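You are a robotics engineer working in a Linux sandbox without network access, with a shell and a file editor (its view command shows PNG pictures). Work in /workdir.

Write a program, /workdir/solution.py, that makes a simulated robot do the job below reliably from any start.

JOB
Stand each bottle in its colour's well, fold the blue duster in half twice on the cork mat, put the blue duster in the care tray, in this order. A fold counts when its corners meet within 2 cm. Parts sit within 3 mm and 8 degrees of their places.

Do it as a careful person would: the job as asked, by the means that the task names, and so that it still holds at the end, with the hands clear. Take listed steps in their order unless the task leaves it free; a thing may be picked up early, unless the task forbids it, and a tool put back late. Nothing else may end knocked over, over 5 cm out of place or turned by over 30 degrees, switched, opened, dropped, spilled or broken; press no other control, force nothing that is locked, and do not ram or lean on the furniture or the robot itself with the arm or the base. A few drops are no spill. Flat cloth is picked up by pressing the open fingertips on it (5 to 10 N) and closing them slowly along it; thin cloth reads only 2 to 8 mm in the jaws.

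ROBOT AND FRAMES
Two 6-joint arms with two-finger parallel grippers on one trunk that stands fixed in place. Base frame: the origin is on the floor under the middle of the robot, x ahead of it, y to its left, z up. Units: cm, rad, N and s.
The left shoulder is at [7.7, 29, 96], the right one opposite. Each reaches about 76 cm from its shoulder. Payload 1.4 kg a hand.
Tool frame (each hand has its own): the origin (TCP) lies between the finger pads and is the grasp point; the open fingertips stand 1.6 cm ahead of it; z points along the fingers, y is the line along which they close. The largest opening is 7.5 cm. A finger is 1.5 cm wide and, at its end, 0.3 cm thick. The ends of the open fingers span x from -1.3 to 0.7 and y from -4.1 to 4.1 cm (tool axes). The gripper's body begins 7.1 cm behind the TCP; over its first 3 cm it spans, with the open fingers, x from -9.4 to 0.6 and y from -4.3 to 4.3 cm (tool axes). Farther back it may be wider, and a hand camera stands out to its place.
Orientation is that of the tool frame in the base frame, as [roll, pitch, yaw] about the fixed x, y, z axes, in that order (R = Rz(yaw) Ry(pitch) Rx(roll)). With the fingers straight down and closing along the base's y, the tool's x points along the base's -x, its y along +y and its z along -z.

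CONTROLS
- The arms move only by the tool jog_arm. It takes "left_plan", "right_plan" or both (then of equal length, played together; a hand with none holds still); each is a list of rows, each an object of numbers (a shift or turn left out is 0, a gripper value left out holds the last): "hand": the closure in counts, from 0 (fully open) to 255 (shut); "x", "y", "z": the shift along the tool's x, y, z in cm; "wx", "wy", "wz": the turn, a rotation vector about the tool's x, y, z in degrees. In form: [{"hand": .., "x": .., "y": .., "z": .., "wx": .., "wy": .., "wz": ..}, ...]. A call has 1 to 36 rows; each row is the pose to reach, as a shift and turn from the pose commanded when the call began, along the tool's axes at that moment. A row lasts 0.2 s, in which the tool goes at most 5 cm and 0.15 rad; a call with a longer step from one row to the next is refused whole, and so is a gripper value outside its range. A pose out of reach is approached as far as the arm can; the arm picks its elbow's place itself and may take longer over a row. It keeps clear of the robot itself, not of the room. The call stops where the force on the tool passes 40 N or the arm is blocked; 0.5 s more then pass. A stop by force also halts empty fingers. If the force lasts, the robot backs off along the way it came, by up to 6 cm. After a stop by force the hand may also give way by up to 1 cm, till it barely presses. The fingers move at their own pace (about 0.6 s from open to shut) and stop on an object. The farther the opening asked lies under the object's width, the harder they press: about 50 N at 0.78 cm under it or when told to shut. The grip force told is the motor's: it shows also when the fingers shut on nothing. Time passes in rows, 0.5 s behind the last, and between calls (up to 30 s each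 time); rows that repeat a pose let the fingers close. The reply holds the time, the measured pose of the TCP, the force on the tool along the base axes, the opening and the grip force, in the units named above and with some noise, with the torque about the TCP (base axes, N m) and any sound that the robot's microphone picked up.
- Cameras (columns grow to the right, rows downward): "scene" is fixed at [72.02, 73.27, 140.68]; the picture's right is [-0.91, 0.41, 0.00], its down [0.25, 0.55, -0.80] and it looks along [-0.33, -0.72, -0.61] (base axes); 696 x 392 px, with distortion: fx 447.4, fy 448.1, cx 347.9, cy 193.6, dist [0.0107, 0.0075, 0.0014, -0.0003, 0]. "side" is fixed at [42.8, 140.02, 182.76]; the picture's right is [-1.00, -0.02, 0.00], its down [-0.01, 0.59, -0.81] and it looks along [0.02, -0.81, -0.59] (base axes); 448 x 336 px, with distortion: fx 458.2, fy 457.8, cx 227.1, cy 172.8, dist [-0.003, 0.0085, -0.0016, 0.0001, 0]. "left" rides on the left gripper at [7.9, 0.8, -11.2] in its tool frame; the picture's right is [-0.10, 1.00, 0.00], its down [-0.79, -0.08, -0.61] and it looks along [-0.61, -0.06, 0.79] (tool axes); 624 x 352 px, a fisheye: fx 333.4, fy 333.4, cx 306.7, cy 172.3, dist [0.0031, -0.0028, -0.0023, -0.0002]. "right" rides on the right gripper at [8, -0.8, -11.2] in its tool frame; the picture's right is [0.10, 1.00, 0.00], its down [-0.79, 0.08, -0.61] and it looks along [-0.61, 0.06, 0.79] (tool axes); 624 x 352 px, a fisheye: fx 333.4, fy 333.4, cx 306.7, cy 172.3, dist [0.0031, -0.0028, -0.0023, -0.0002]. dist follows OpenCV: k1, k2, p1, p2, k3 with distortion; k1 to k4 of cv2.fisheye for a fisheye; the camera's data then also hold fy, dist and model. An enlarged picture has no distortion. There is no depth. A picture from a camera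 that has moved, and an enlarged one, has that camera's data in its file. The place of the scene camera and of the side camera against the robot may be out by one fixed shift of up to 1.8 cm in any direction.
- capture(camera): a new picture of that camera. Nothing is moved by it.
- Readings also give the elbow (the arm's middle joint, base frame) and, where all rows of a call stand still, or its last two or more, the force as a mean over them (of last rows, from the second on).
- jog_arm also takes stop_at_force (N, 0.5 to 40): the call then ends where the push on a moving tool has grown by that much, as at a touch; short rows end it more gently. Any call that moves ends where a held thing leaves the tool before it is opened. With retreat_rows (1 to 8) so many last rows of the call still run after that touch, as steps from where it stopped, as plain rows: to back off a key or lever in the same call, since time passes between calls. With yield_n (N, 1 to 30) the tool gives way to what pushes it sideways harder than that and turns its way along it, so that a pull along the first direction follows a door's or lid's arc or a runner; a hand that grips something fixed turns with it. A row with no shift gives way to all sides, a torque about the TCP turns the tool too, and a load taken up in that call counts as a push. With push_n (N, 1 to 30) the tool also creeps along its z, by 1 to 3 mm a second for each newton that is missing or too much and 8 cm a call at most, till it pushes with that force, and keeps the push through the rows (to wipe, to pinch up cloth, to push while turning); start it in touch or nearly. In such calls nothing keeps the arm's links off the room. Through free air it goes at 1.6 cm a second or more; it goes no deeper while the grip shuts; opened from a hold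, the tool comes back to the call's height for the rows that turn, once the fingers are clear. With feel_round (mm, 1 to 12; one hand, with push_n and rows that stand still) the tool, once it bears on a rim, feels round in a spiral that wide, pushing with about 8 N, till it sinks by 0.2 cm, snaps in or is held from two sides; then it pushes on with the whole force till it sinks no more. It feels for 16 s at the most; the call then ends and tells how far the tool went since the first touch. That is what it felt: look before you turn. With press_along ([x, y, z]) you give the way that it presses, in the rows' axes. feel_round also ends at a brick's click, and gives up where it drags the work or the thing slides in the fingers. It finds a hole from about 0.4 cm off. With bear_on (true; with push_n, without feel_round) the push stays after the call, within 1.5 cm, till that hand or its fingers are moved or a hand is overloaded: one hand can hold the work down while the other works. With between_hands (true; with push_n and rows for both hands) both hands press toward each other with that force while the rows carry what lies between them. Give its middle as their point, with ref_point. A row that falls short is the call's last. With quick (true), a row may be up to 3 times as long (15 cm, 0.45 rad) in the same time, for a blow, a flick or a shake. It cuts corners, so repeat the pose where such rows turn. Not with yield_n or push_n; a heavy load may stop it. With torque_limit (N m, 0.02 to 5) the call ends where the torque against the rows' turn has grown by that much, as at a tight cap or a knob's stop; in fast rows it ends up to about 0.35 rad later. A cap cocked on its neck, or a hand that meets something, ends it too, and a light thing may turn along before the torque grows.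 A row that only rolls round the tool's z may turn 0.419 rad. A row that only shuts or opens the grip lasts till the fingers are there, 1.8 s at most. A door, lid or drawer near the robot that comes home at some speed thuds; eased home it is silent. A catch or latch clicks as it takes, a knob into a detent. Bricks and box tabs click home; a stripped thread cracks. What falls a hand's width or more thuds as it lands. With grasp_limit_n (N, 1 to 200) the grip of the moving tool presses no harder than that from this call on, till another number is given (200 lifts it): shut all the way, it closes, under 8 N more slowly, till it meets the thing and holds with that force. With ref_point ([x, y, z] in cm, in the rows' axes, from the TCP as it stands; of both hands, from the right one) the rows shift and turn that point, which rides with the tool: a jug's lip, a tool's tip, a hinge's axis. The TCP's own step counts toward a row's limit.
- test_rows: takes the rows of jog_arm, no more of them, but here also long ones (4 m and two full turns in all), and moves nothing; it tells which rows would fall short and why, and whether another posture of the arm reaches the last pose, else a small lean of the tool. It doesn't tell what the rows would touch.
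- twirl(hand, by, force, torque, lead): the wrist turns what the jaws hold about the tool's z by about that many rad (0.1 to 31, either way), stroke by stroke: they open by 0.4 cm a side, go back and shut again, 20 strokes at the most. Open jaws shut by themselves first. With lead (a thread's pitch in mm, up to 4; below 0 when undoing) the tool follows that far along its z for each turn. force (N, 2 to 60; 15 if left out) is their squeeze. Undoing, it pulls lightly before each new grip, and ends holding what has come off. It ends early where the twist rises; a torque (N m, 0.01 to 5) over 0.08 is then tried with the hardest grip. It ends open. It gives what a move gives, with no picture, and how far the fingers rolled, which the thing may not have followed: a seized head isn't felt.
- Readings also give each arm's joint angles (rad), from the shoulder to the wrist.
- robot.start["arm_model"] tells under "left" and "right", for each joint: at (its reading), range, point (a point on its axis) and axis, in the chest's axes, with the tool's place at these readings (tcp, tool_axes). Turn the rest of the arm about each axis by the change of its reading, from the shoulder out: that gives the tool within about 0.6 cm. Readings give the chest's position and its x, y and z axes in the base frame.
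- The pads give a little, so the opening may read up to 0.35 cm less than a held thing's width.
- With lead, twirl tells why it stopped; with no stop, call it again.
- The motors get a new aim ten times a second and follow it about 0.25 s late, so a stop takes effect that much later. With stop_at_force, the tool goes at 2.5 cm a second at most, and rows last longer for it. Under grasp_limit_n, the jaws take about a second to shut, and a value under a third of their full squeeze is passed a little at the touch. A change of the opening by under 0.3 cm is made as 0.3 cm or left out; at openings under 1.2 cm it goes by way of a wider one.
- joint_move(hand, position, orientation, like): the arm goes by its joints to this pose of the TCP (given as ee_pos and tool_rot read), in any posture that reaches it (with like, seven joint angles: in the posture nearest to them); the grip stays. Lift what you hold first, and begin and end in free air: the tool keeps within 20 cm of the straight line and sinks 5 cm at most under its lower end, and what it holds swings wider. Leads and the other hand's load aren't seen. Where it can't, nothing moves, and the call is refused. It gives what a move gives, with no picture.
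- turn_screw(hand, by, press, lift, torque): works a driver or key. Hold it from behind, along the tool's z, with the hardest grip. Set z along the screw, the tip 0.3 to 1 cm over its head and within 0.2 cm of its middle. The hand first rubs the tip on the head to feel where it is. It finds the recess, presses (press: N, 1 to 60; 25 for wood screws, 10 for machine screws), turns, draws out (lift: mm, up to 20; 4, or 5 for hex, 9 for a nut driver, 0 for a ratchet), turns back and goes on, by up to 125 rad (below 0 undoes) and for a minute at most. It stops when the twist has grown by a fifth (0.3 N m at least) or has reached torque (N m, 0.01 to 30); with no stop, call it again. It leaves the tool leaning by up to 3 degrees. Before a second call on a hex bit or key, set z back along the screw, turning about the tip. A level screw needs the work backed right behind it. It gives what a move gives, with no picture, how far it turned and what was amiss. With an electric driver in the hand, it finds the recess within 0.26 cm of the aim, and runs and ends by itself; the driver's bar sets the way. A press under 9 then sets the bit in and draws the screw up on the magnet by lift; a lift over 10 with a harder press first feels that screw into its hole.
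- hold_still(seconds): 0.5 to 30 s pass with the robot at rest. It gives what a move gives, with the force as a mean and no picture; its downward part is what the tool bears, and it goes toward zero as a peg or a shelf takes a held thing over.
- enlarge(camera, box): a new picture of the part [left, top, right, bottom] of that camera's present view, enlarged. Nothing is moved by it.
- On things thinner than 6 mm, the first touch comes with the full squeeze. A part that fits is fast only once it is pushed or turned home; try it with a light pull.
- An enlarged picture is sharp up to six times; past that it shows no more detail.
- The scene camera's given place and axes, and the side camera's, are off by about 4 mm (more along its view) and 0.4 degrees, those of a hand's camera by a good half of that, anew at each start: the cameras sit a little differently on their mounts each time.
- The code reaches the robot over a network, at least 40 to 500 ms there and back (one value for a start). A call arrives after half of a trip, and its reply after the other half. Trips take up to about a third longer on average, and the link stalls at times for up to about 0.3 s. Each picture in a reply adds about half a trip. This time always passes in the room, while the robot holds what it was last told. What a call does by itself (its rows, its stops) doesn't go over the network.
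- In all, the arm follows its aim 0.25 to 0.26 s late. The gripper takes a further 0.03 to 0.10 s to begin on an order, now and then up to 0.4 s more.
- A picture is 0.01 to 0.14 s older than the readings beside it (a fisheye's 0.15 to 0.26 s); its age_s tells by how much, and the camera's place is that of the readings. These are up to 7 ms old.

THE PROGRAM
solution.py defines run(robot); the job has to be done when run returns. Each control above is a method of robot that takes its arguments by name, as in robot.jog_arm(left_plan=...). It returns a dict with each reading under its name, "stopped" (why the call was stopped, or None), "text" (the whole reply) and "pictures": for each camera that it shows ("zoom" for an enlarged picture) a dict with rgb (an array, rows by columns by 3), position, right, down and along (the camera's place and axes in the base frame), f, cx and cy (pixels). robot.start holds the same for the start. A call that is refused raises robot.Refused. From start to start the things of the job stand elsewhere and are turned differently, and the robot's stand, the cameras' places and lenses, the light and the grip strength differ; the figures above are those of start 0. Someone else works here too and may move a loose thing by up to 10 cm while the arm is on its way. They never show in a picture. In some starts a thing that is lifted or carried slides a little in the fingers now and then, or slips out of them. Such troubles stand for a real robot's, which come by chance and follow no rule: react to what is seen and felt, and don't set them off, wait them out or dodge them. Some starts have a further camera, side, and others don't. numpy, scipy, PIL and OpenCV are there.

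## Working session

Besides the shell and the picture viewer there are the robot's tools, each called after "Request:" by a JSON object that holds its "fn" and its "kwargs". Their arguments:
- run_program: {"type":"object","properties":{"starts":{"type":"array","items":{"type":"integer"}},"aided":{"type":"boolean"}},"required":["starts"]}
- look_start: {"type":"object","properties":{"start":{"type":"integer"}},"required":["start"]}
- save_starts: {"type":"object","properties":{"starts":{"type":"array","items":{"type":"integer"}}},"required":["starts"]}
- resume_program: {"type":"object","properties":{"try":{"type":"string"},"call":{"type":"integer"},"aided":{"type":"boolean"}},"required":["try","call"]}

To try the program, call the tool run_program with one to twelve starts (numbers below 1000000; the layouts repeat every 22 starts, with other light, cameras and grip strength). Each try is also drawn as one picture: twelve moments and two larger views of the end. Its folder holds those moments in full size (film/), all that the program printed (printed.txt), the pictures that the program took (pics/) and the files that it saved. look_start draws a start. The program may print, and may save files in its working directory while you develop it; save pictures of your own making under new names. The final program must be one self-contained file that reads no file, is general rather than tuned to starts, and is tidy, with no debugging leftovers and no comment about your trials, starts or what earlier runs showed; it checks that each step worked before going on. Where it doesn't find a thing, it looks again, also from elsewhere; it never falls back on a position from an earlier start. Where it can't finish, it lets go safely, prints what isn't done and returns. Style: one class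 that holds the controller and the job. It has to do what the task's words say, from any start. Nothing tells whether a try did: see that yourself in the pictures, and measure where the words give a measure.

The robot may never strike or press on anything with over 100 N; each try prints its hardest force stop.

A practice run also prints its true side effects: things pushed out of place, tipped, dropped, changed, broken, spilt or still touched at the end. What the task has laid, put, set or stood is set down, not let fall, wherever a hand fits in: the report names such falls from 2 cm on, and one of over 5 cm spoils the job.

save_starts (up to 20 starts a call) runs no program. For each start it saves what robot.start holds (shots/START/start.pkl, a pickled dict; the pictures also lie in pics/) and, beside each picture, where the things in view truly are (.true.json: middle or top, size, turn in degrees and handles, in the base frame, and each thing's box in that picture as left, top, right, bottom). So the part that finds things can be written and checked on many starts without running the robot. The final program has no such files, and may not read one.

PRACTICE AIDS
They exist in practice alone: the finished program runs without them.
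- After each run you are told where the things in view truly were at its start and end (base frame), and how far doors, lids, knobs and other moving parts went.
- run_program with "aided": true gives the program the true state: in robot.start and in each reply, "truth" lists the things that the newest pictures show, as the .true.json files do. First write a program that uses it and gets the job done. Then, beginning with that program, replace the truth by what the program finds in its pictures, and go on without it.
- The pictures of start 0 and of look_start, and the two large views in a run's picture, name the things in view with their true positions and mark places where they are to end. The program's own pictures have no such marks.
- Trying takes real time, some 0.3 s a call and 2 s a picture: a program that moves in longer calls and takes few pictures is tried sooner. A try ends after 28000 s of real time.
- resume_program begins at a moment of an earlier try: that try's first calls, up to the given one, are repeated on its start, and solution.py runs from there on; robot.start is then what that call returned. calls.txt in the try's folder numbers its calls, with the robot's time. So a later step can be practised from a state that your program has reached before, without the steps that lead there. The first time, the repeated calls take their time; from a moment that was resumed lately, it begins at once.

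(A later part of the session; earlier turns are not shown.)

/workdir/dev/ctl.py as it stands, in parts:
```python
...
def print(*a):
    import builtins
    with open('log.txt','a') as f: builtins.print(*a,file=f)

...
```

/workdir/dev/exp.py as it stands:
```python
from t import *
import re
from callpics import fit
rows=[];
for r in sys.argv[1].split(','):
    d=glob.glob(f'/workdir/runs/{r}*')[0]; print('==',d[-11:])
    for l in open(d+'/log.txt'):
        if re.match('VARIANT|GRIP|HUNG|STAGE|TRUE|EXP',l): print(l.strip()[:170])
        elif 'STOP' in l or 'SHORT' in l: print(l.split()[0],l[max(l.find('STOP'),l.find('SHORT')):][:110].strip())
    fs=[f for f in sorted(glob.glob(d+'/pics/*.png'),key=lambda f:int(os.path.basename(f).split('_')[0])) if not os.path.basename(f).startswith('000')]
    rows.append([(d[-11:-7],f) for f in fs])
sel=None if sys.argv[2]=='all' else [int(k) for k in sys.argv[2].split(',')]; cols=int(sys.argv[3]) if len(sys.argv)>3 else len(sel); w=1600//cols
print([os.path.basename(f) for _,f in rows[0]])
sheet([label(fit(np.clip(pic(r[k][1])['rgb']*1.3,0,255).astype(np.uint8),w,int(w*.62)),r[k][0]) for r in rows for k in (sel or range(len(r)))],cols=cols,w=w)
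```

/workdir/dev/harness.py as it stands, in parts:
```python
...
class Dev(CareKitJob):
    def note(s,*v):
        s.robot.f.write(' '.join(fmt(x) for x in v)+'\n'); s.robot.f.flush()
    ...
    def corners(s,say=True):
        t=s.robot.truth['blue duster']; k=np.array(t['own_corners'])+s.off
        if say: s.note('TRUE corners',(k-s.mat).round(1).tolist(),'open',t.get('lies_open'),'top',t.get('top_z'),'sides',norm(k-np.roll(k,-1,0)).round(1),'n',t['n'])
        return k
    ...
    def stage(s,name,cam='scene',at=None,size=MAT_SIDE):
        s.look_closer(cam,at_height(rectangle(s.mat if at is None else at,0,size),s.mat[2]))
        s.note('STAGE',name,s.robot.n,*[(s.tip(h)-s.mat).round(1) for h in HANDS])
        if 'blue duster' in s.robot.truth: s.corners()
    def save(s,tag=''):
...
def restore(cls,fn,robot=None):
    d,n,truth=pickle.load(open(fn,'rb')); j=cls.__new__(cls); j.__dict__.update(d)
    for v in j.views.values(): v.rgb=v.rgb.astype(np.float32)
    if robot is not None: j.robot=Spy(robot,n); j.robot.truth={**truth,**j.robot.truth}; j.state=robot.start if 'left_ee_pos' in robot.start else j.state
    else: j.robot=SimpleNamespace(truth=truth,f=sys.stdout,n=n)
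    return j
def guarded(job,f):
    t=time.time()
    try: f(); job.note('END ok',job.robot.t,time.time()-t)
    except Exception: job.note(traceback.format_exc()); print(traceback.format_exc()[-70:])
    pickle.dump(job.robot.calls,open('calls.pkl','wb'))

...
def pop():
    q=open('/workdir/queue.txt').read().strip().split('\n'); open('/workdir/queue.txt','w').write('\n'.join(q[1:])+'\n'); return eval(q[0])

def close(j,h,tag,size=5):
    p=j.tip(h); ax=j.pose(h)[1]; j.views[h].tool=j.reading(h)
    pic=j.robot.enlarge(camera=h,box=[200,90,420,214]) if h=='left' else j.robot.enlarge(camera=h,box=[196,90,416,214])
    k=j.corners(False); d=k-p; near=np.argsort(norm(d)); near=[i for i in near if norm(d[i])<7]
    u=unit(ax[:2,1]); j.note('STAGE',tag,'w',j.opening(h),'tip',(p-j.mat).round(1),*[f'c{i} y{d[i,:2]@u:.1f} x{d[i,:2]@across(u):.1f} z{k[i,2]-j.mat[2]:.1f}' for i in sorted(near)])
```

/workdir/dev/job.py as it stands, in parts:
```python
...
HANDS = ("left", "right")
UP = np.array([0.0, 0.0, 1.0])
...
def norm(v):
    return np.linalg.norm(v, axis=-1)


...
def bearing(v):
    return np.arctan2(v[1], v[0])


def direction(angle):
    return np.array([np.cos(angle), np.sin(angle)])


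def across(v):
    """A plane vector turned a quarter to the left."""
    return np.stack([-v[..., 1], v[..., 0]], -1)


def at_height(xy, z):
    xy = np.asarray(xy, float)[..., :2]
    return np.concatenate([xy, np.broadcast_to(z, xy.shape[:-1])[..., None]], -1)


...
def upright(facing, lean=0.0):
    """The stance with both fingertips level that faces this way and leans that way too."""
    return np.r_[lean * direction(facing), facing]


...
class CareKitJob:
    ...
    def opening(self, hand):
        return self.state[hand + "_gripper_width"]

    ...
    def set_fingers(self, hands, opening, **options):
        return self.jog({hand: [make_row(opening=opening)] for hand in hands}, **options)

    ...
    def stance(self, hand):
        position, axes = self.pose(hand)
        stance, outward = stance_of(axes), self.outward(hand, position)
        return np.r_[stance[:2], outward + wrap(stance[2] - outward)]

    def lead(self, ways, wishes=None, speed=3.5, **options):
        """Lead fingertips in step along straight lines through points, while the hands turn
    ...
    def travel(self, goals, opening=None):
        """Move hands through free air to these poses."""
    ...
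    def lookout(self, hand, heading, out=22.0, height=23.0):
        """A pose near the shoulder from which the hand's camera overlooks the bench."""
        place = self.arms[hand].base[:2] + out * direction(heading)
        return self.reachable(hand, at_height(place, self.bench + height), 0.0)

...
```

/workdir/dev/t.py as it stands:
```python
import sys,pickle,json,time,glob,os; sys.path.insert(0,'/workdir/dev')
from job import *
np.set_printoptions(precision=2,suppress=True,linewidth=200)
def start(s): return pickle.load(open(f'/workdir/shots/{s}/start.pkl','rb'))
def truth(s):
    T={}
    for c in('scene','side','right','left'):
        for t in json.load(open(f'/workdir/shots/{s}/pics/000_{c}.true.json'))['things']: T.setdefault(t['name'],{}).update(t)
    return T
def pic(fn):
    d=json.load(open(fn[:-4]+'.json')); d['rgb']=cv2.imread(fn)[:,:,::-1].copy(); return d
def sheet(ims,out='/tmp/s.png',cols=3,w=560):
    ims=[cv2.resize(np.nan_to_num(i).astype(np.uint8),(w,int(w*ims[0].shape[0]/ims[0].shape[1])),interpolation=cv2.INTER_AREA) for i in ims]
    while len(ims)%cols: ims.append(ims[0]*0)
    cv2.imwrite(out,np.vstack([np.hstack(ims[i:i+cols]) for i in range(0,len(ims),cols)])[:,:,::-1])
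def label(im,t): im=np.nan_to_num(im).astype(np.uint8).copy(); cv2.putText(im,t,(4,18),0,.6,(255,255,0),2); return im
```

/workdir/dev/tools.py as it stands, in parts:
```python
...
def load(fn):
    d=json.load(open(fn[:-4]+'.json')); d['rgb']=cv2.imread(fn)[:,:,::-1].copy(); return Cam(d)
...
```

Request:
{"fn": "resume_program", "kwargs": {"try": "020_start4", "call": 175, "aided": true}}

```text
start 4: the program ran to its end; ended at 390 s after 41 calls; force stops 0; side effects: none; picture: runs/041_start4/film.png
truly, at the start (base frame, cm): polish bottle middle [37.4, -1.9, 79.4], turned 148.0 degrees; fret oil bottle middle [57.1, -3.9, 79.4], turned -33.0 degrees; cleaner bottle middle [44.4, -4.2, 79.4], turned -89.0 degrees; blue duster middle [61.3, 23.6, 76.3], its own corners [[66.2, 26.1, 74.7], [57.7, 30.4, 74.4], [67.0, 19.7, 77.0], [62.8, 12.9, 74.4]], 22% lying open; cork mat top [58.0, 22.5, 74.3], turned -90.0 degrees; care tray top [49.0, -20.0, 74.6], turned -90.0 degrees; care tray middle [52.0, -20.0, 75.5], turned -90.0 degrees; red plug middle [47.0, 54.2, 74.6], turned 90.0 degrees; yellow plug middle [42.2, 55.2, 74.6], turned 90.0 degrees
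truly, at the end (base frame, cm): polish bottle middle [63.6, -12.6, 80.0], turned 122.0 degrees; fret oil bottle middle [63.6, -20.0, 80.0], turned -14.0 degrees; cleaner bottle middle [63.6, -27.4, 80.0], turned -120.0 degrees; blue duster middle [47.6, 20.5, 74.9], its own corners [[41.4, 20.7, 77.7], [39.0, 22.0, 75.0], [41.7, 25.4, 74.6], [41.3, 25.3, 74.4]], 26% lying open; cork mat top [58.0, 22.5, 74.3], turned -90.0 degrees; care tray top [49.0, -20.0, 74.6], turned -90.0 degrees; red plug middle [47.0, 54.2, 74.6], turned 90.0 degrees; yellow plug middle [42.2, 55.2, 74.6], turned 90.0 degrees; white plug middle [56.6, 55.0, 74.6], turned 90.0 degrees; green plug middle [51.8, 57.6, 74.6], turned 90.0 degrees
```

```bash
cd /workdir/dev; python3 exp.py 041 all 4
```

```text
== /041_start4
VARIANT {ck: 018_start4/ck153.pkl, n: 175, a: 2.60, W: 12, Wl: 12.80, lh: 0, ln: 3.40, ways: ((((9, 4), (16, 3.50), (27, 2.60)), 0.40), (((7, 8), (13, 9), (18, 5), (20, 2
TRUE corners ((-15.60, -22.30, 0.10), (-15.60, -21.20, 0.30), (-19.10, 6.30, 1.40), (-19.70, 6.60, 0.10)) open 0.51 top 75.90 sides [ 1.1 27.7  1.5 29.2] n 177
STAGE L held w 0.58 tip [ -4.2 -17.5   0.8]
#192 SHORT right(row 4: the arm would meet the other arm; short by 0.6 cm and 0.105 rad)
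STAGE lifted 193 [ -2.7 -17.4   4.1] [-12.1 -18.7   4.2]
TRUE corners ((-12.00, -19.50, 5.10), (-12.60, -18.60, 5.10), (-17.80, 5.20, 1.10), (-18.40, 5.50, 0.10)) open 0.44 top 80.50 sides [ 1.1 24.7  1.2 26.3] n 193
GRIP lifted [ 13.  -8. -17.] [ 10.   9. -57.] outline ((-18.40, 5.50), (-11.40, -20.80), (-1.70, -18.00), (-3.70, 7.00))
STAGE placed 195 [-5.5  6.5  2.8] [-15.5   3.8   2.5]
TRUE corners ((-15.30, 3.10, 3.60), (-16.10, 2.50, 2.80), (-17.80, 5.50, 0.70), (-18.40, 5.50, 0.10)) open 0.22 top 79.50 sides [1.3 4.  0.8 5.3] n 195
GRIP placed [  2. -25.   7.] [24. 35. 46.] outline ((-18.40, 5.50), (-17.10, -6.40), (-2.30, -4.50), (-3.70, 7.10))
STAGE placed w 0.26 tip [-15.5   3.8   2.5] c0 y-0.6 x0.4 z3.6 c1 y-0.4 x1.4 z2.8 c2 y2.9 x0.2 z0.7 c3 y3.3 x0.6 z0.1
#197 SHORT left (row 17: the arm would meet the other arm; short by 1.2 cm and 0.052 rad)
STAGE lifted 199 [ -2.2 -18.2   4.3] [-12.4 -19.8   4.5]
TRUE corners ((-12.00, -20.60, 5.50), (-12.70, -19.60, 5.50), (-17.40, 4.40, 0.60), (-17.90, 4.50, 0.10)) open 0.44 top 80.80 sides [ 1.2 24.9  0.7 26.3] n 199
GRIP lifted [ 13. -11. -11.] [  5.   4. -52.] outline ((-17.90, 4.50), (-11.40, -21.90), (-1.20, -18.60), (-3.20, 6.10))
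STAGE placed 201 [-5.9  5.7  2.9] [-16.    2.8   2.4]
TRUE corners ((-15.80, 2.20, 3.50), (-16.50, 1.50, 2.80), (-17.40, 4.60, 0.50), (-17.90, 4.60, 0.10)) open 0.22 top 79.30 sides [1.2 4.  0.6 4.7] n 201
GRIP placed [  2. -23.   8.] [24. 33. 47.] outline ((-17.90, 4.60), (-16.60, -7.70), (-2.00, -5.70), (-3.20, 6.10))
STAGE placed w 0.24 tip [-16.    2.8   2.4] c0 y-0.5 x0.3 z3.5 c1 y-0.4 x1.3 z2.8 c2 y2.3 x-0.4 z0.5 c3 y2.7 x-0.1 z0.1
#203 SHORT left (row 19: the arm would meet the other arm; short by 1.2 cm and 0.017 rad)
STAGE lifted 205 [ -1.3 -20.3   3.8] [-11.5 -21.9   3.9]
TRUE corners ((-11.20, -22.60, 4.90), (-11.90, -21.60, 4.90), (-16.20, 2.80, 0.60), (-16.70, 2.80, 0.10)) open 0.45 top 80.20 sides [ 1.2 25.1  0.7 26.4] n 205
GRIP lifted [ 17. -12.  -9.] [  6.   4. -52.] outline ((-16.70, 2.80), (-10.50, -23.90), (-0.30, -20.60), (-2.00, 4.20))
STAGE placed 207 [-4.6  4.   3.2] [-14.9   1.    3. ]
TRUE corners ((-14.70, 0.40, 4.10), (-15.40, -0.30, 3.40), (-16.20, 2.90, 0.50), (-16.70, 2.80, 0.10)) open 0.22 top 79.90 sides [1.2 4.4 0.6 5.1] n 207
GRIP placed [  4. -28.   6.] [21. 32. 45.] outline ((-16.70, 2.80), (-15.60, -9.40), (-0.90, -7.60), (-2.00, 4.20))
STAGE placed w 0.24 tip [-14.9   1.    3. ] c0 y-0.6 x0.3 z4.1 c1 y-0.5 x1.3 z3.4 c2 y2.2 x-0.5 z0.5 c3 y2.5 x-0.1 z0.1
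STAGE left off 212 [-29.   10.1  21.5] [-16.9   0.7   1.9]
TRUE corners ((-16.70, 0.30, 2.90), (-17.50, -0.40, 2.30), (-16.30, 2.80, 0.60), (-16.70, 2.80, 0.10)) open 0.25 top 78.70 sides [1.2 3.8 0.6 3.8] n 212
STAGE open w 6.48 tip [-17.2   0.5   1.4] c0 y-3.5 x-0.8 z3.0 c1 y0.6 x2.0 z0.7 c2 y0.9 x-2.4 z0.4 c3 y1.2 x-2.1 z0.1
STAGE done 216 [-29.1  10.1  21.5] [-17.2   0.3   8. ]
TRUE corners ((-16.60, -1.80, 3.40), (-19.00, -0.50, 0.70), (-16.30, 2.90, 0.30), (-16.70, 2.80, 0.10)) open 0.26 top 77.70 sides [3.8 4.4 0.5 5.7] n 216
GRIP done [ 0. -0.  5.] [19. 29. 46.] outline ((-20.10, 0.10), (-15.40, -10.50), (-1.00, -6.90), (-2.00, 4.20))
EXP 5.66
['214_zoom.png', '215_zoom.png', '230_zoom.png', '232_zoom.png', '235_zoom.png', '236_zoom.png', '239_zoom.png', '241_zoom.png', '242_zoom.png', '246_zoom.png', '248_zoom.png', '249_zoom.png', '253_zoom.png', '255_zoom.png', '257_zoom.png']
```

View /tmp/s.png

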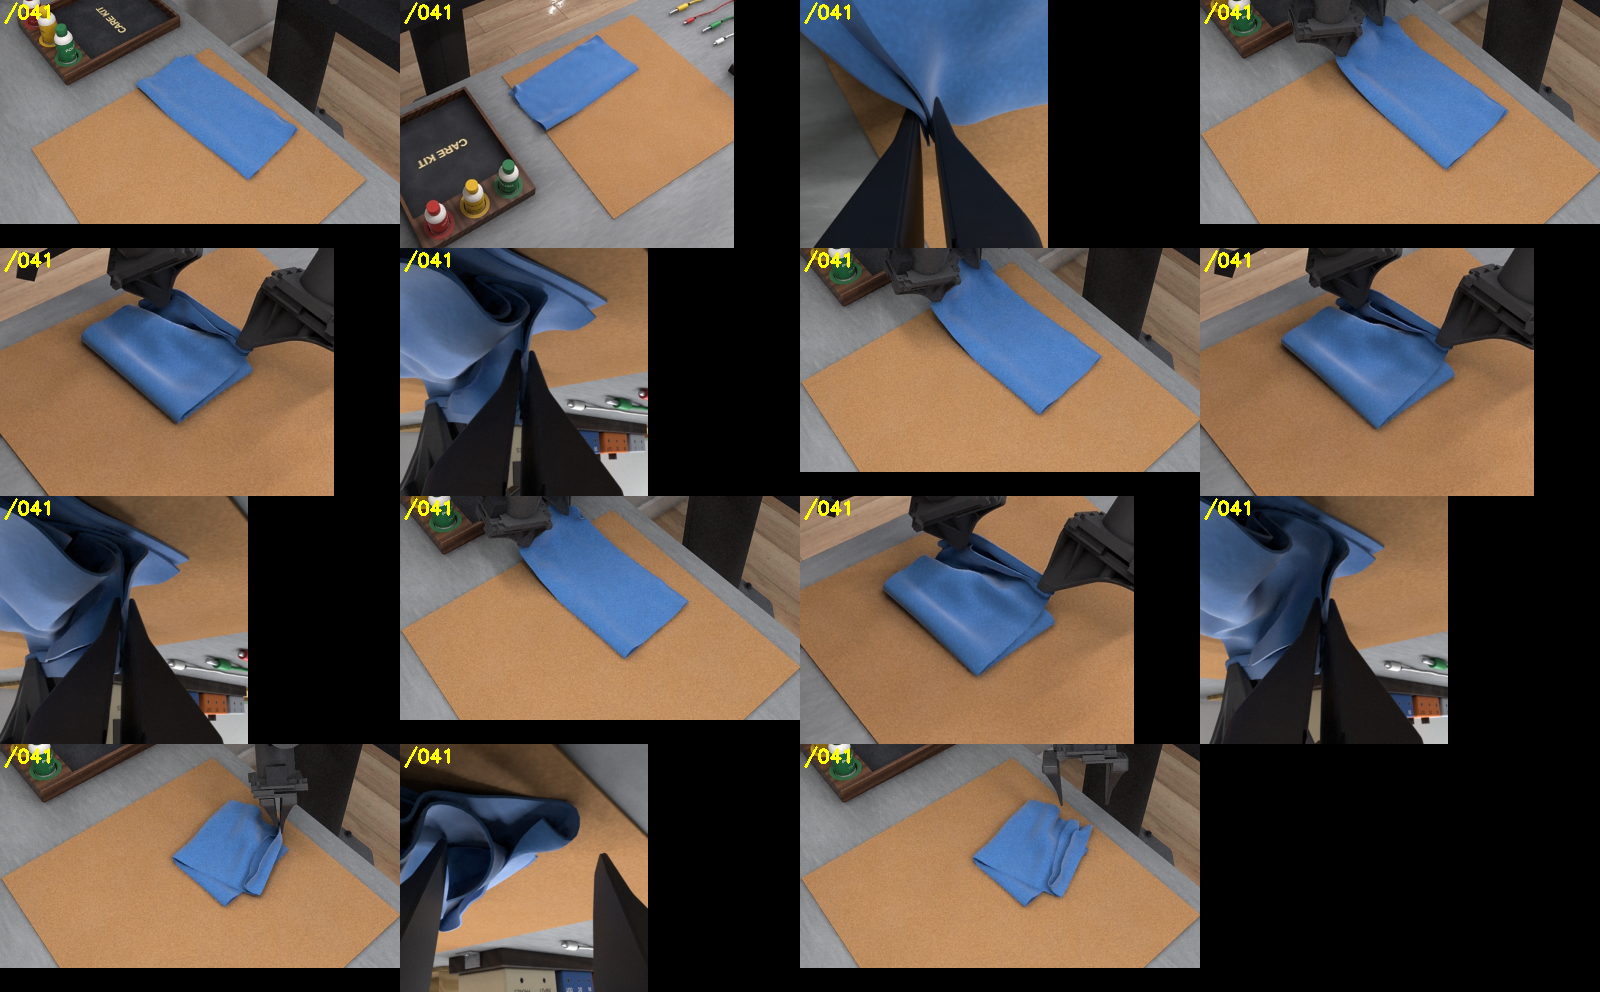

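```bash
cd /workdir; grep "#19[0-4]" runs/040_start4/log.txt | cut -c1-150; tail -30 runs/040_start4/calls.txt | head -12 | cut -c1-100; cat > solution.py <<'E'
import sys; sys.path.insert(0,'/workdir/dev')
from harness import *
def run(robot):
    v=pop(); j=restore(Dev,'/workdir/runs/'+v['ck'],robot); j.robot.n=v['n']; j.note('VARIANT',v)
    k=j.corners(False); order=np.argsort(k[:,1]); R,L=k[order[:2],:2].mean(0),k[order[2:],:2].mean(0); far=order[2:]
    n=direction(np.radians(95)); e=-across(n); be=bearing(e); z0=j.mat[2]
    def G(tag):
        t=j.robot.truth['blue duster']
        j.note('GRIP',tag,*[np.degrees(j.stance(h)).round() for h in HANDS],'outline',(np.array(t['corners'])+j.off-j.mat).round(1)[:,:2].tolist())
    def f():
        N=at_height(n,0); E=at_height(e,0)
        C=j.corners(False)[far,:2].mean(0); P=at_height(C-28.5*n,z0)
        def go(way,ws,**k): j.lead({'left':[P+(s+v['dl'])*N+v['Wl']*E+z*UP for s,z in way],'right':[P+s*N+v['Wr']*E+z*UP for s,z in way]},ws,speed=2.5,**k)
        ws={'left':np.r_[-v['lean']*n,be],'right':np.r_[-v['lean']*n,be+np.radians(v['rf'])]}
        go(v['way'][:2],{h:(ws[h]+j.stance(h))/2 for h in HANDS}); j.stage('apex','side',at=C-9*n+7*e,size=32); G('apex')
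        go(v['way'][2:-1],ws); j.stage('hover','side',at=C-7*n+7*e,size=26); close(j,'right','hover')
        go(v['way'][-1:],ws); j.stage('placed','side',at=C-7*n+7*e,size=26); G('placed'); close(j,'right','placed')
        j.set_fingers(HANDS,v['o']); j.stage('opened','side',at=C-7*n+7*e,size=26)
        s,z=v['way'][-1]
        go([(s+v['wipe'],z)],ws); j.stage('wiped','side',at=C-7*n+7*e,size=26);  close(j,'right','wiped')
        go([(s+v['wipe']+1,z+6)],ws); j.travel({'left':j.lookout('left',0.1)})
        j.stage('done'); G('done'); k=j.corners(False); j.note('EXP',norm(k[:,None]-k).max()); j.save()
    guarded(j,f)
E
cat > queue.txt <<'E'
dict(ck='018_start4/ck153.pkl',n=192,Wl=12.6,Wr=1.5,dl=0,lean=.5,rf=45,o=1.5,wipe=4.5,way=[(6,7),(11.5,13),(16,9),(20,5.5),(25.5,2.6)])
E
```

```text
  #190 t344.9 jog_arm n=1  l [54.3, 3.68, 76.43] F[-1.2, -1.1, 6.1] w0.6
  #191 t346.4 jog_arm n=3  l [53.53, 4.32, 77.43] F[-2.8, 0.6, 0.0] w0.24
  #192 enlarge left
  #193 t348.6 jog_arm n=3  l [53.43, 5.66, 80.46] F[1.3, -1.8, -0.6] w0.24 | r [44.12, 4.14, 81.02] F[1.5, -0.1, -0.8] w0.26
  #194 enlarge scene
183 332.5 s jog_arm
184 332.8 s enlarge
185 335.3 s jog_arm
186 337.8 s jog_arm
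187 339.1 s jog_arm
188 340.2 s jog_arm
189 343.8 s jog_arm
190 344.9 s jog_arm
191 346.4 s jog_arm
192 346.8 s enlarge
193 348.6 s jog_arm
194 348.9 s enlarge
```

Request:
{"fn": "resume_program", "kwargs": {"try": "040_start4", "call": 192, "aided": true}}

```text
start 4: the program ran to its end; ended at 366 s after 16 calls; force stops 0; side effects: none; picture: runs/042_start4/film.png
truly, at the start (base frame, cm): polish bottle middle [37.4, -1.9, 79.4], turned 148.0 degrees; fret oil bottle middle [57.1, -3.9, 79.4], turned -33.0 degrees; cleaner bottle middle [44.4, -4.2, 79.4], turned -89.0 degrees; blue duster middle [61.3, 23.6, 76.3], its own corners [[66.2, 26.1, 74.7], [57.7, 30.4, 74.4], [67.0, 19.7, 77.0], [62.8, 12.9, 74.4]], 22% lying open; cork mat top [58.0, 22.5, 74.3], turned -90.0 degrees; care tray top [49.0, -20.0, 74.6], turned -90.0 degrees; care tray middle [52.0, -20.0, 75.5], turned -90.0 degrees; red plug middle [47.0, 54.2, 74.6], turned 90.0 degrees; yellow plug middle [42.2, 55.2, 74.6], turned 90.0 degrees
truly, at the end (base frame, cm): polish bottle middle [63.6, -12.6, 80.0], turned 122.0 degrees; fret oil bottle middle [63.6, -20.0, 80.0], turned -14.0 degrees; cleaner bottle middle [63.6, -27.4, 80.0], turned -120.0 degrees; blue duster middle [46.1, 22.5, 74.9], its own corners [[38.6, 27.5, 74.9], [38.0, 26.9, 75.7], [39.8, 28.9, 74.7], [39.3, 28.7, 74.4]], 27% lying open; cork mat top [58.0, 22.5, 74.3], turned -90.0 degrees; care tray top [49.0, -20.0, 74.6], turned -90.0 degrees; red plug middle [47.0, 54.2, 74.6], turned 90.0 degrees; yellow plug middle [42.2, 55.2, 74.6], turned 90.0 degrees; white plug middle [56.6, 55.0, 74.6], turned 90.0 degrees; green plug middle [51.8, 57.6, 74.6], turned 90.0 degrees
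```

```bash
cd /workdir/dev; python3 exp.py 042 all 3
```

```text
== /042_start4
VARIANT {ck: 018_start4/ck153.pkl, n: 192, Wl: 12.60, Wr: 1.50, dl: 0, lean: 0.50, rf: 45, o: 1.50, wipe: 4.50, way: ((6, 7), (11.50, 13), (16, 9), (20, 5.50), (25.50, 2.
STAGE apex 194 [-4.4 -9.4 13.2] [-14.7 -10.6  13.4]
TRUE corners ((-14.20, -11.30, 14.10), (-15.20, -11.00, 13.80), (-18.30, 6.10, 0.70), (-18.70, 6.20, 0.10)) open 0.32 top 89.50 sides [ 1.1 21.8  0.7 22.9] n 194
GRIP apex [  5. -21.  -5.] [ 11.  13. -13.] outline ((-18.70, 6.20), (-17.00, -11.50), (-2.90, -9.50), (-4.00, 7.10))
#195 SHORT left (row 7: the arm would meet the other arm; short by 0.6 cm and 0.035 rad)
STAGE hover 196 [-5.4 -4.   7.5] [-15.6  -4.5   7.6]
TRUE corners ((-15.40, -4.80, 8.80), (-16.20, -5.20, 8.00), (-18.30, 6.10, 0.60), (-18.70, 6.20, 0.10)) open 0.30 top 84.50 sides [ 1.2 13.7  0.6 14.4] n 196
STAGE hover w 0.26 tip [-15.6  -4.5   7.6] c0 y-0.3 x-0.0 z8.8 c1 y-0.3 x0.9 z8.0
STAGE placed 199 [-6.3  3.8  2.3] [-16.1   2.6   2.8]
TRUE corners ((-16.10, 2.10, 3.90), (-16.60, 1.60, 3.00), (-18.00, 6.20, 1.30), (-18.70, 6.20, 0.10)) open 0.25 top 79.70 sides [1.1 5.1 1.4 6.2] n 199
GRIP placed [ -0. -29.   5.] [33. 26. 45.] outline ((-18.70, 6.20), (-17.70, -8.20), (-3.10, -6.10), (-3.90, 7.20))
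STAGE placed w 0.26 tip [-16.1   2.6   2.8] c0 y-0.4 x0.3 z3.9 c1 y-0.5 x1.0 z3.0 c2 y3.9 x-1.1 z1.3 c3 y4.3 x-0.6 z0.1
STAGE opened 202 [-4.8  4.   2. ] [-18.1   3.3   2.3]
TRUE corners ((-17.90, 3.90, 3.00), (-18.20, 2.20, 2.90), (-18.20, 6.40, 0.60), (-18.70, 6.20, 0.10)) open 0.26 top 78.30 sides [1.7 4.8 0.7 3.8] n 202
STAGE wiped 204 [-5.8  8.9  2.8] [-17.2   7.4   2.1]
TRUE corners ((-19.40, 5.00, 0.60), (-20.00, 4.40, 1.40), (-18.20, 6.40, 0.40), (-18.70, 6.20, 0.10)) open 0.27 top 78.30 sides [1.2 2.9 0.6 1.5] n 204
STAGE wiped w 1.46 tip [-17.2   7.4   2.1] c0 y-0.1 x3.3 z0.6 c1 y-0.1 x4.1 z1.4 c2 y0.0 x1.4 z0.4 c3 y0.2 x1.9 z0.1
#207 SHORT left (row 7: the arm would meet the other arm; short by 2.7 cm and 0.052 rad)
STAGE done 208 [-20.4  10.6  20.3] [-19.2   9.9   8.5]
TRUE corners ((-19.40, 5.00, 0.60), (-20.00, 4.40, 1.40), (-18.20, 6.40, 0.40), (-18.70, 6.20, 0.10)) open 0.27 top 78.30 sides [1.2 2.9 0.6 1.5] n 208
GRIP done [ 6. -5.  5.] [35. 41. 47.] outline ((-20.90, 4.30), (-17.60, -8.60), (-3.20, -6.00), (-3.90, 7.20))
EXP 2.87
['232_zoom.png', '234_zoom.png', '236_zoom.png', '238_zoom.png', '240_zoom.png', '241_zoom.png', '243_zoom.png', '245_zoom.png', '246_zoom.png', '249_zoom.png']
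```

View /tmp/s.png

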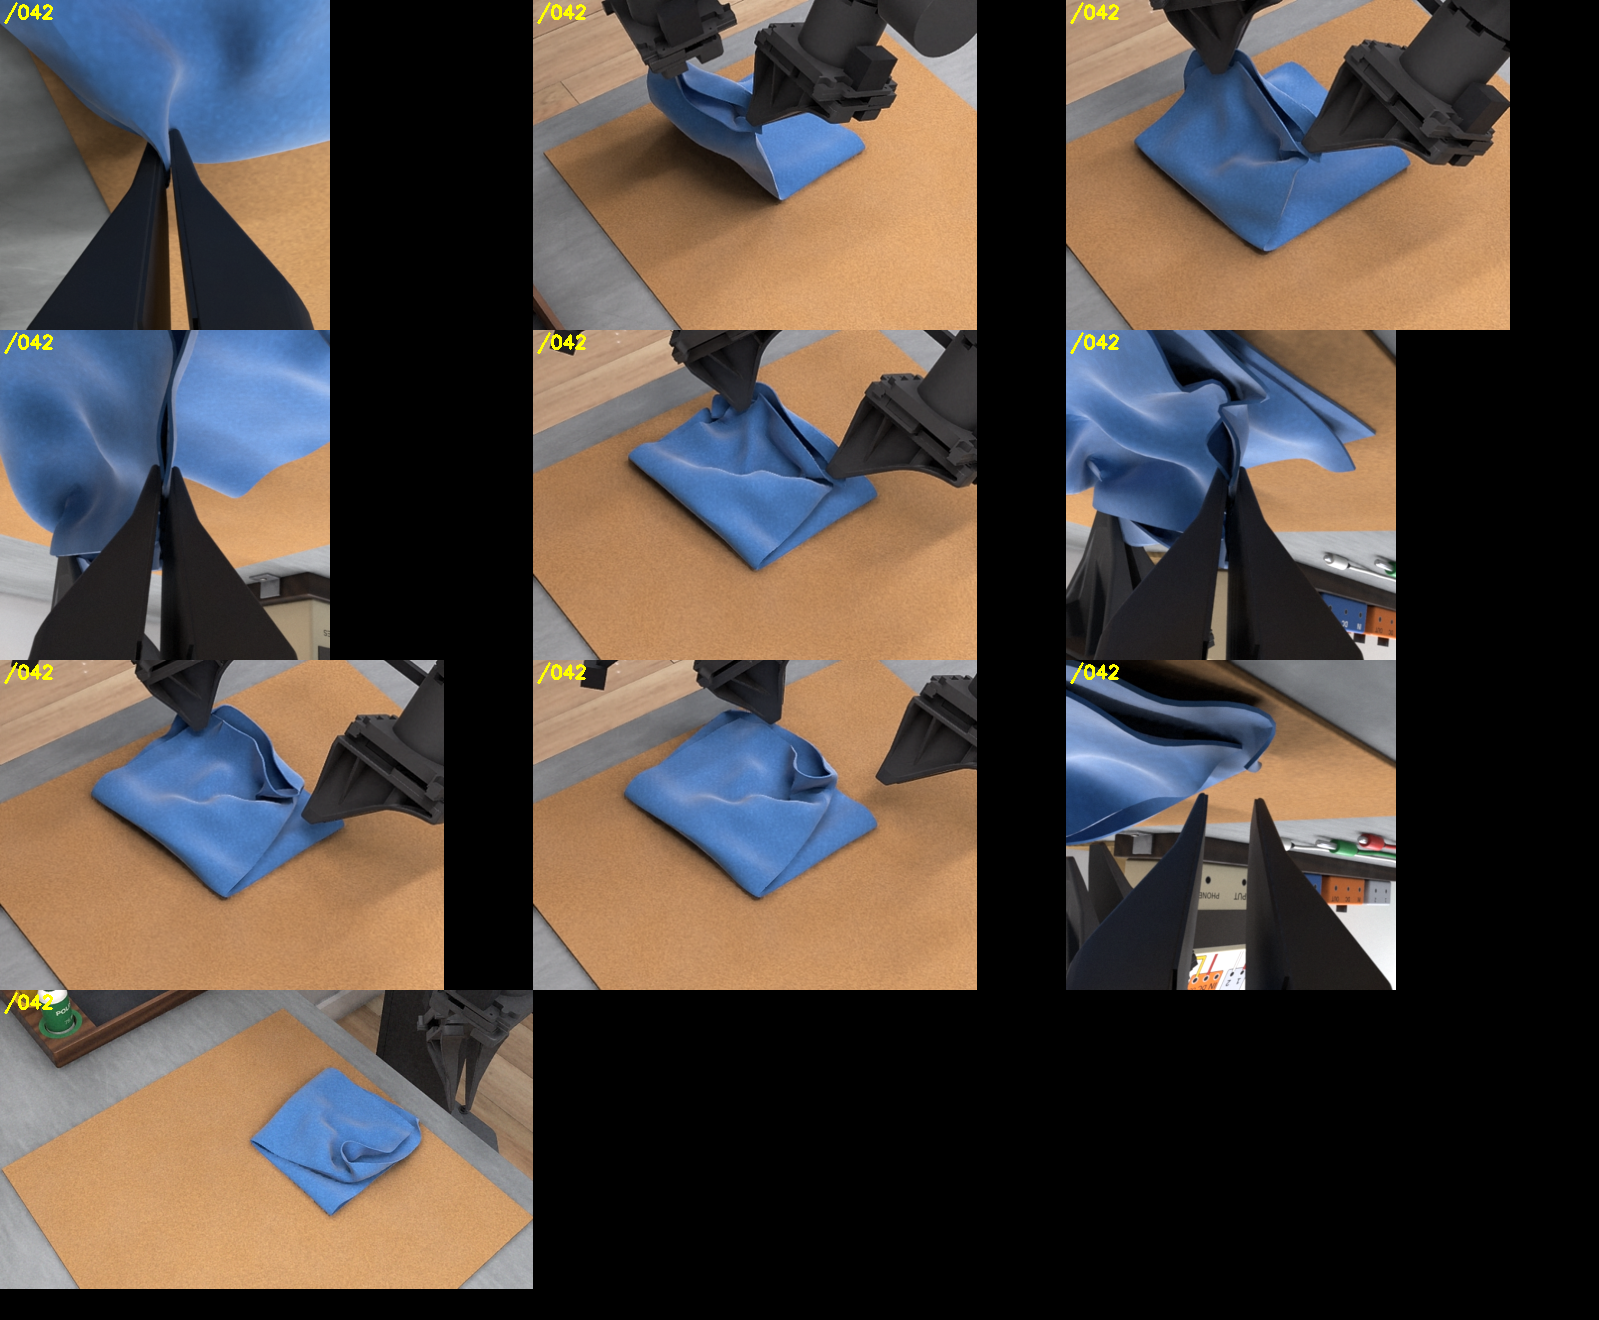

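```bash
cd /workdir; python3 - <<'E'
s=open('solution.py').read()
s=s.replace("""        go(v['way'][:2],""","""        go([(4,5)],{h:upright(j.stance(h)[2]) for h in HANDS}); j.lead({'left':[j.tip('left')+3*E],'right':[j.tip('right')-3*E]},{h:upright(j.stance(h)[2]) for h in HANDS},stop_at_force=5)
        span=norm(j.tip('left')-j.tip('right')); j.note('GRIP span',span,j.opening('left'),j.opening('right')); v['Wl']=v['Wr']+span-v['ease']
        go(v['way'][:2],""")
s=s.replace("j.travel({'left':j.lookout('left',0.1)})","j.lead({'left':[j.tip('left')+[0,12,8]]})")
open('solution.py','w').write(s)
E
cat > queue.txt <<'E'
dict(ck='018_start4/ck153.pkl',n=192,Wl=13.6,Wr=1.2,ease=0.3,dl=0,lean=.5,rf=45,o=1.5,wipe=4.5,way=[(7,8),(11.5,13),(16,9.5),(20,6),(26.3,2.6)])
E
```

```text
(no output)
```

Request:
{"fn": "resume_program", "kwargs": {"try": "040_start4", "call": 192, "aided": true}}

```text
start 4: the program ran to its end; ended at 375 s after 18 calls; force stops 0; side effects: none; picture: runs/043_start4/film.png
truly, at the start (base frame, cm): polish bottle middle [37.4, -1.9, 79.4], turned 148.0 degrees; fret oil bottle middle [57.1, -3.9, 79.4], turned -33.0 degrees; cleaner bottle middle [44.4, -4.2, 79.4], turned -89.0 degrees; blue duster middle [61.3, 23.6, 76.3], its own corners [[66.2, 26.1, 74.7], [57.7, 30.4, 74.4], [67.0, 19.7, 77.0], [62.8, 12.9, 74.4]], 22% lying open; cork mat top [58.0, 22.5, 74.3], turned -90.0 degrees; care tray top [49.0, -20.0, 74.6], turned -90.0 degrees; care tray middle [52.0, -20.0, 75.5], turned -90.0 degrees; red plug middle [47.0, 54.2, 74.6], turned 90.0 degrees; yellow plug middle [42.2, 55.2, 74.6], turned 90.0 degrees
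truly, at the end (base frame, cm): polish bottle middle [63.6, -12.6, 80.0], turned 122.0 degrees; fret oil bottle middle [63.6, -20.0, 80.0], turned -14.0 degrees; cleaner bottle middle [63.6, -27.4, 80.0], turned -120.0 degrees; blue duster middle [45.7, 23.2, 74.9], its own corners [[39.3, 29.2, 75.3], [38.2, 28.5, 75.7], [40.1, 29.7, 74.5], [39.5, 29.3, 74.4]], 28% lying open; cork mat top [58.0, 22.5, 74.3], turned -90.0 degrees; care tray top [49.0, -20.0, 74.6], turned -90.0 degrees; red plug middle [47.0, 54.2, 74.6], turned 90.0 degrees; white plug middle [56.6, 55.0, 74.6], turned 90.0 degrees; yellow plug middle [42.2, 55.2, 74.6], turned 90.0 degrees; green plug middle [51.8, 57.6, 74.6], turned 90.0 degrees
```

```bash
cd /workdir/dev; python3 exp.py 043 1,2,3,4,5,6,7,8,9 3
```

```text
== /043_start4
VARIANT {ck: 018_start4/ck153.pkl, n: 192, Wl: 13.60, Wr: 1.20, ease: 0.30, dl: 0, lean: 0.50, rf: 45, o: 1.50, wipe: 4.50, way: ((7, 8), (11.50, 13), (16, 9.50), (20, 6)
#194 STOP stopped in row 1 (left hand): the arm was blocked; the commanded pose is now the measured one LEANT the l
GRIP span 9.32 0.24 0.26
STAGE apex 196 [ -6.5 -10.1  12.7] [-16.  -10.7  13.3]
TRUE corners ((-15.90, -11.30, 14.40), (-16.70, -10.70, 14.00), (-18.20, 6.60, 0.50), (-18.60, 6.70, 0.10)) open 0.32 top 89.90 sides [ 1.1 22.   0.6 23.1] n 196
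GRIP apex [  5. -26.  -8.] [ 16.   4. -28.] outline ((-18.30, -10.50), (-4.90, -10.20), (-3.80, 6.40), (-18.60, 6.70))
STAGE hover 198 [-7.3 -1.6  6.3] [-16.3  -2.5   6.1]
TRUE corners ((-16.50, -2.60, 7.20), (-17.10, -3.20, 6.40), (-18.20, 6.60, 0.50), (-18.60, 6.70, 0.10)) open 0.27 top 83.00 sides [ 1.2 11.5  0.6 11.9] n 198
STAGE hover w 0.26 tip [-16.3  -2.5   6.1] c0 y0.0 x0.2 z7.2 c1 y0.0 x1.1 z6.4
STAGE placed 201 [-8.1  4.7  2.3] [-17.    4.    2.5]
TRUE corners ((-17.10, 3.60, 3.60), (-17.70, 3.10, 2.80), (-17.80, 7.10, 1.00), (-18.50, 6.80, 0.10)) open 0.24 top 79.50 sides [1.1 4.4 1.2 4.9] n 201
GRIP placed [  1. -30.   5.] [32. 28. 47.] outline ((-18.50, 6.80), (-18.90, -6.90), (-4.10, -5.40), (-3.70, 6.50))
STAGE placed w 0.26 tip [-17.    4.    2.5] c0 y-0.2 x0.4 z3.6 c1 y-0.1 x1.2 z2.8 c2 y2.8 x-1.6 z1.0 c3 y3.1 x-0.9 z0.1
STAGE opened 204 [-8.1  4.7  2.4] [-17.    4.1   2.6]
TRUE corners ((-17.30, 4.30, 4.10), (-17.40, 2.70, 3.00), (-17.80, 7.20, 0.70), (-18.50, 6.80, 0.10)) open 0.25 top 79.10 sides [1.9 5.1 1.  4.9] n 204
STAGE wiped 206 [-8.6  9.1  2.3] [-17.5   8.3   2.7]
TRUE corners ((-18.70, 6.70, 1.00), (-19.80, 6.00, 1.40), (-17.90, 7.20, 0.20), (-18.50, 6.80, 0.10)) open 0.28 top 77.50 sides [1.4 2.5 0.7 0.9] n 206
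STAGE wiped w 1.46 tip [-17.5   8.3   2.7] c0 y-0.3 x2.0 z1.0 c1 y0.0 x3.2 z1.4 c2 y-0.5 x1.0 z0.2 c3 y-0.4 x1.8 z0.1
STAGE done 210 [-8.5 22.5 16.7] [-17.8   9.4   7.6]
TRUE corners ((-18.70, 6.70, 1.00), (-19.80, 6.00, 1.40), (-17.90, 7.20, 0.20), (-18.50, 6.80, 0.10)) open 0.28 top 77.50 sides [1.4 2.5 0.7 0.9] n 210
GRIP done [ 5. -0.  7.] [36. 41. 44.] outline ((-20.70, 5.90), (-18.80, -7.20), (-4.40, -5.90), (-3.70, 6.50))
EXP 2.55
['233_zoom.png', '237_zoom.png', '239_zoom.png', '240_zoom.png', '242_zoom.png', '243_zoom.png', '246_zoom.png', '248_zoom.png', '249_zoom.png', '252_zoom.png']
```

View /tmp/s.png

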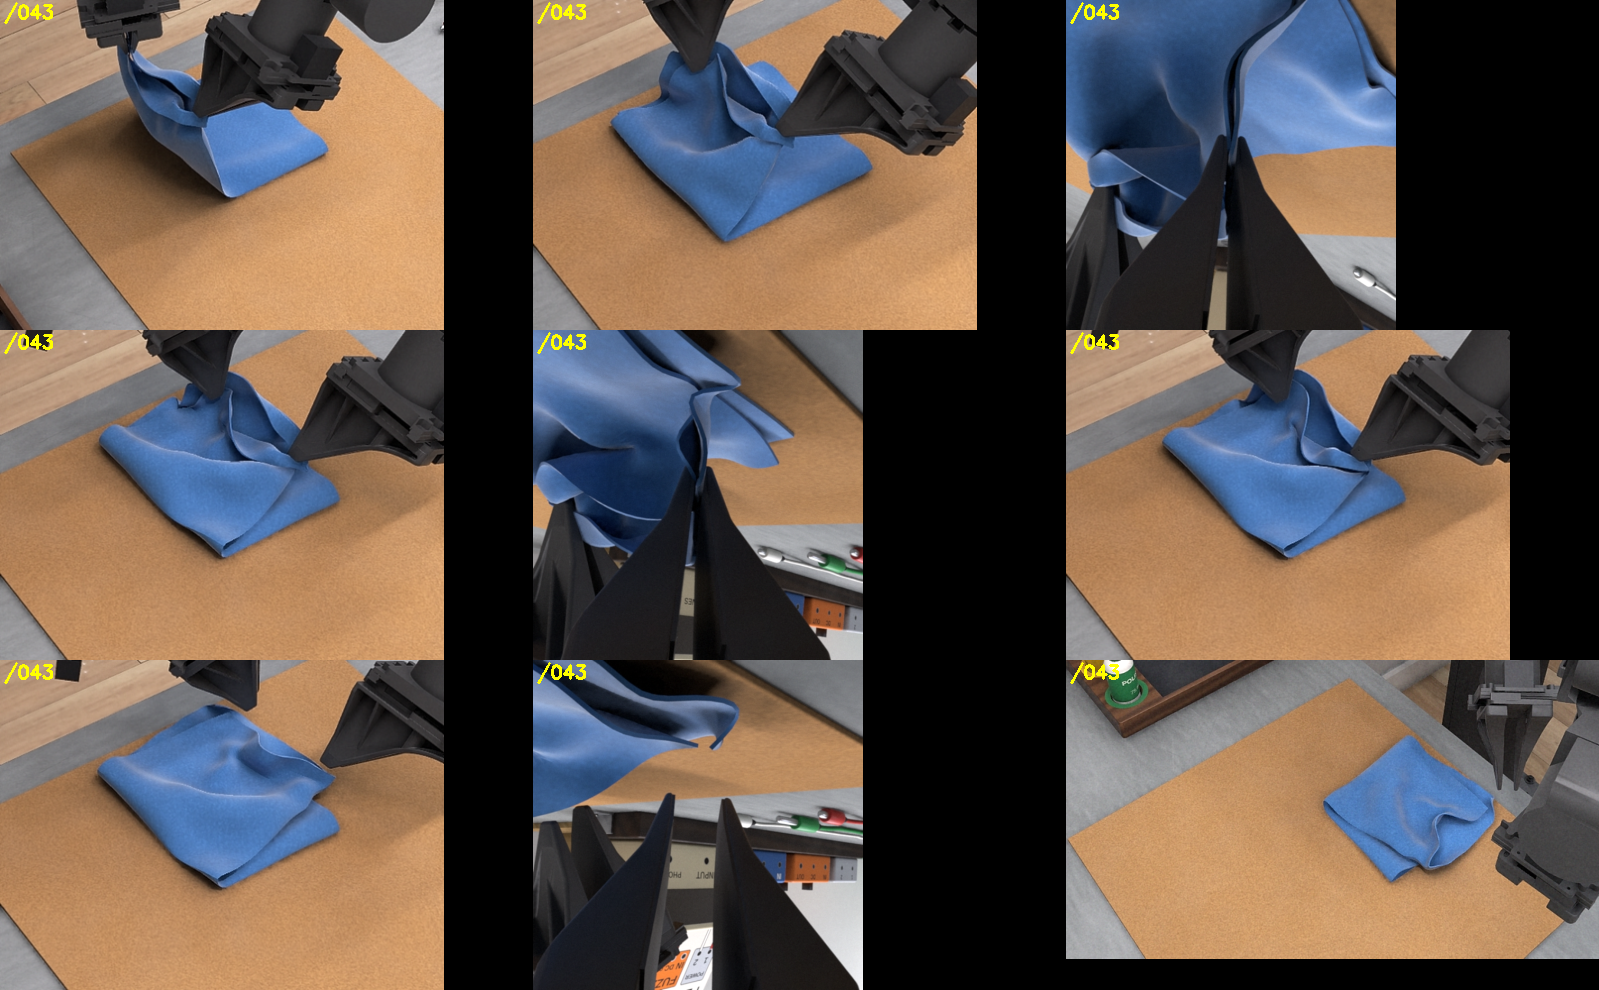

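```bash
cd /workdir; python3 - <<'E'
import pickle
c=pickle.load(open('runs/043_start4/calls.pkl','rb'))
for n,k,r in c[1:3]: print(k); print(r['text'][:1100])
s=open('solution.py').read()
a=s.index("        go([(4,5)]"); b=s.index("        go(v['way'][:2]")
s=s[:a]+s[b:]
open('solution.py','w').write(s)
E
cat > queue.txt <<'E'
dict(ck='018_start4/ck153.pkl',n=192,Wl=14.3,Wr=1.3,dl=0,lean=.5,rf=45,o=1.5,wipe=4.5,way=[(7,8),(11.5,13),(16,9.5),(20,6),(26.3,2.6)])
E
```

```text
{'left_plan': [{'x': -0.6334017008368487, 'y': 0.1707999691895815, 'z': -0.8337268484481674, 'wx': 1.7122814290744535, 'wy': 0.6350526326028314, 'wz': 0.3012722822046929}, {'x': -1.266803401673697, 'y': 0.3415999383791639, 'z': -1.6674536968963347, 'wx': 3.4245628581489065, 'wy': 1.2701052652056617, 'wz': 0.6025445644093852}, {'x': -1.877644773419366, 'y': 0.5577385258978274, 'z': -2.500724750815871, 'wx': 6.679773514631343, 'wy': 1.28078556773873, 'wz': 1.7621482939278685}, {'x': -2.488486145165031, 'y': 0.7738771134164909, 'z': -3.333995804735394, 'wx': 9.934868030848351, 'wy': 1.2907016313789241, 'wz': 2.9220852697320003}], 'right_plan': [{'x': 0.7183921221009991, 'y': 0.2666942783811149, 'z': -0.765028785634442, 'wx': 5.739643795795313, 'wy': -3.4756985032356127, 'wz': 0.4899790242621183}, {'x': 1.4367842442020025, 'y': 0.5333885567622358, 'z': -1.5300575712688962, 'wx': 11.479287591590627, 'wy': -6.951397006471226, 'wz': 0.9799580485242446}, {'x': 2.1161897449338545, 'y': 0.7530709664031883, 'z': -2.280893873821607, 'wx': 16.354672246411898, 'wy': -9.39492826968373, 'wz': 1.982627279455197}, {'x': 2.7955952456657145, 'y': 0.9727533760441412, 'z': -3.031730176374331, 'wx': 21.230441622834167, 'wy': -11.836773749641294, 'wz': 2.9875409838358418}]}
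t: 349.2
left_ee_pos: [54.05, 5.11, 80.91]
left_tool_rot: [-2.97, 0.218, 3.027]
left_contact_force: [-5.2, -0.3, 0.3]
left_ft_torque: [0.01, 0.01, 0.06]
left_gripper_width: 0.24
left_grasp_force: 49.9
left_joint angles: [0.424, 1.216, 0.0, 0.6, 1.066, 1.473, 0.302]
left_elbow: [30.4, 19.0, 105.1]
right_ee_pos: [44.19, 4.78, 81.88]
right_tool_rot: [3.019, -0.134, 2.15]
right_contact_force: [2.4, 0.2, -0.4]
right_ft_torque: [0.05, -0.05, 0.07]
right_gripper_width: 0.26
right_grasp_force: 50.2
right_joint angles: [0.613, 0.958, 0.0, 1.1, 0.956, 1.442, 1.621]
right_elbow: [25.31, -16.41, 111.21]
left joints allow a turn about the tool's z of: [0.175, -1.047]
right joints allow a turn about the tool's z of: [0.349, -0.175]
chest position: [0.01, 0.02, 96.0]
chest axes: [[1.0, 0.0, 0.0], [0.0, 1.0, 0.0], [0.0, 0.0, 1.0]]
{'left_plan': [{'x': -2.7136357762469685, 'y': 0.6421656710203614, 'z': 0.40252101735889706, 'wx': -1.0083970992900764, 'wy': -6.340969234653924, 'wz': 3.1923291664189337}], 'right_plan': [{'x': 1.5687037720578876, 'y': -2.585039325404208, 'z': -0.10769812652195161, 'wx': 2.463511008741746, 'wy': -3.934361458820278, 'wz': 1.2025021691837812}], 'stop_at_force': 5}
t: 351.0
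left_ee_pos: [53.76, 5.04, 80.81]
left_tool_rot: [-2.965, 0.204, 3.016]
left_contact_force: [0.2, -1.5, 0.3]
left_ft_torque: [0.04, 0.01, 0.0]
left_gripper_width: 0.24
left_grasp_force: 49.9
left_joint angles: [0.424, 1.223, 0.0, 0.592, 1.079, 1.461, 0.295]
left_elbow: [30.4, 18.91, 105.0]
right_ee_pos: [44.35, 5.0, 81.87]
right_tool_rot: [2.988, -0.089, 2.133]
right_contact_force: [-1.0, -0.4, -0.5]
right_ft_torque: [0.02, -0.03, 0.03]
right_gripper_width: 0.26
right_grasp_force: 50.0
right_joint angles: [0.63, 0.93, 0.0, 1.148, 0.904, 1.494, 1.653]
right_elbow: [24.71, -16.32, 111.79]
left joints allow a turn about the tool's z of: [2.443, -1.047]
right joints allow a turn about the tool's z of: [0.349, -3.84]
the left forearm leant on something, up to 8 N
chest position: [0.01, 0.02, 96.0]
chest axes: [[1.0, 0.0, 0.0], [0.0, 1.0, 0.0], [0.0, 0.0, 1.0]]
stops so far: 1
stopped in row 1 (left hand): the arm was blocked; the commanded pose is now the measured one
```

Request:
{"fn": "resume_program", "kwargs": {"try": "040_start4", "call": 192, "aided": true}}

```text
start 4: the program ran to its end; ended at 366 s after 16 calls; force stops 0; side effects: none; picture: runs/044_start4/film.png
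truly, at the start (base frame, cm): polish bottle middle [37.4, -1.9, 79.4], turned 148.0 degrees; fret oil bottle middle [57.1, -3.9, 79.4], turned -33.0 degrees; cleaner bottle middle [44.4, -4.2, 79.4], turned -89.0 degrees; blue duster middle [61.3, 23.6, 76.3], its own corners [[66.2, 26.1, 74.7], [57.7, 30.4, 74.4], [67.0, 19.7, 77.0], [62.8, 12.9, 74.4]], 22% lying open; cork mat top [58.0, 22.5, 74.3], turned -90.0 degrees; care tray top [49.0, -20.0, 74.6], turned -90.0 degrees; care tray middle [52.0, -20.0, 75.5], turned -90.0 degrees; red plug middle [47.0, 54.2, 74.6], turned 90.0 degrees; yellow plug middle [42.2, 55.2, 74.6], turned 90.0 degrees
truly, at the end (base frame, cm): polish bottle middle [63.6, -12.6, 80.0], turned 122.0 degrees; fret oil bottle middle [63.6, -20.0, 80.0], turned -14.0 degrees; cleaner bottle middle [63.6, -27.4, 80.0], turned -120.0 degrees; blue duster middle [45.5, 23.3, 74.9], its own corners [[36.8, 27.6, 74.7], [36.6, 27.0, 75.8], [39.7, 28.8, 74.5], [39.3, 28.6, 74.4]], 30% lying open; cork mat top [58.0, 22.5, 74.3], turned -90.0 degrees; care tray top [49.0, -20.0, 74.6], turned -90.0 degrees; white plug middle [56.6, 55.0, 74.6], turned 90.0 degrees; red plug middle [47.0, 54.2, 74.6], turned 90.0 degrees; green plug middle [51.8, 57.6, 74.6], turned 90.0 degrees; yellow plug middle [42.2, 55.2, 74.6], turned 90.0 degrees
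```

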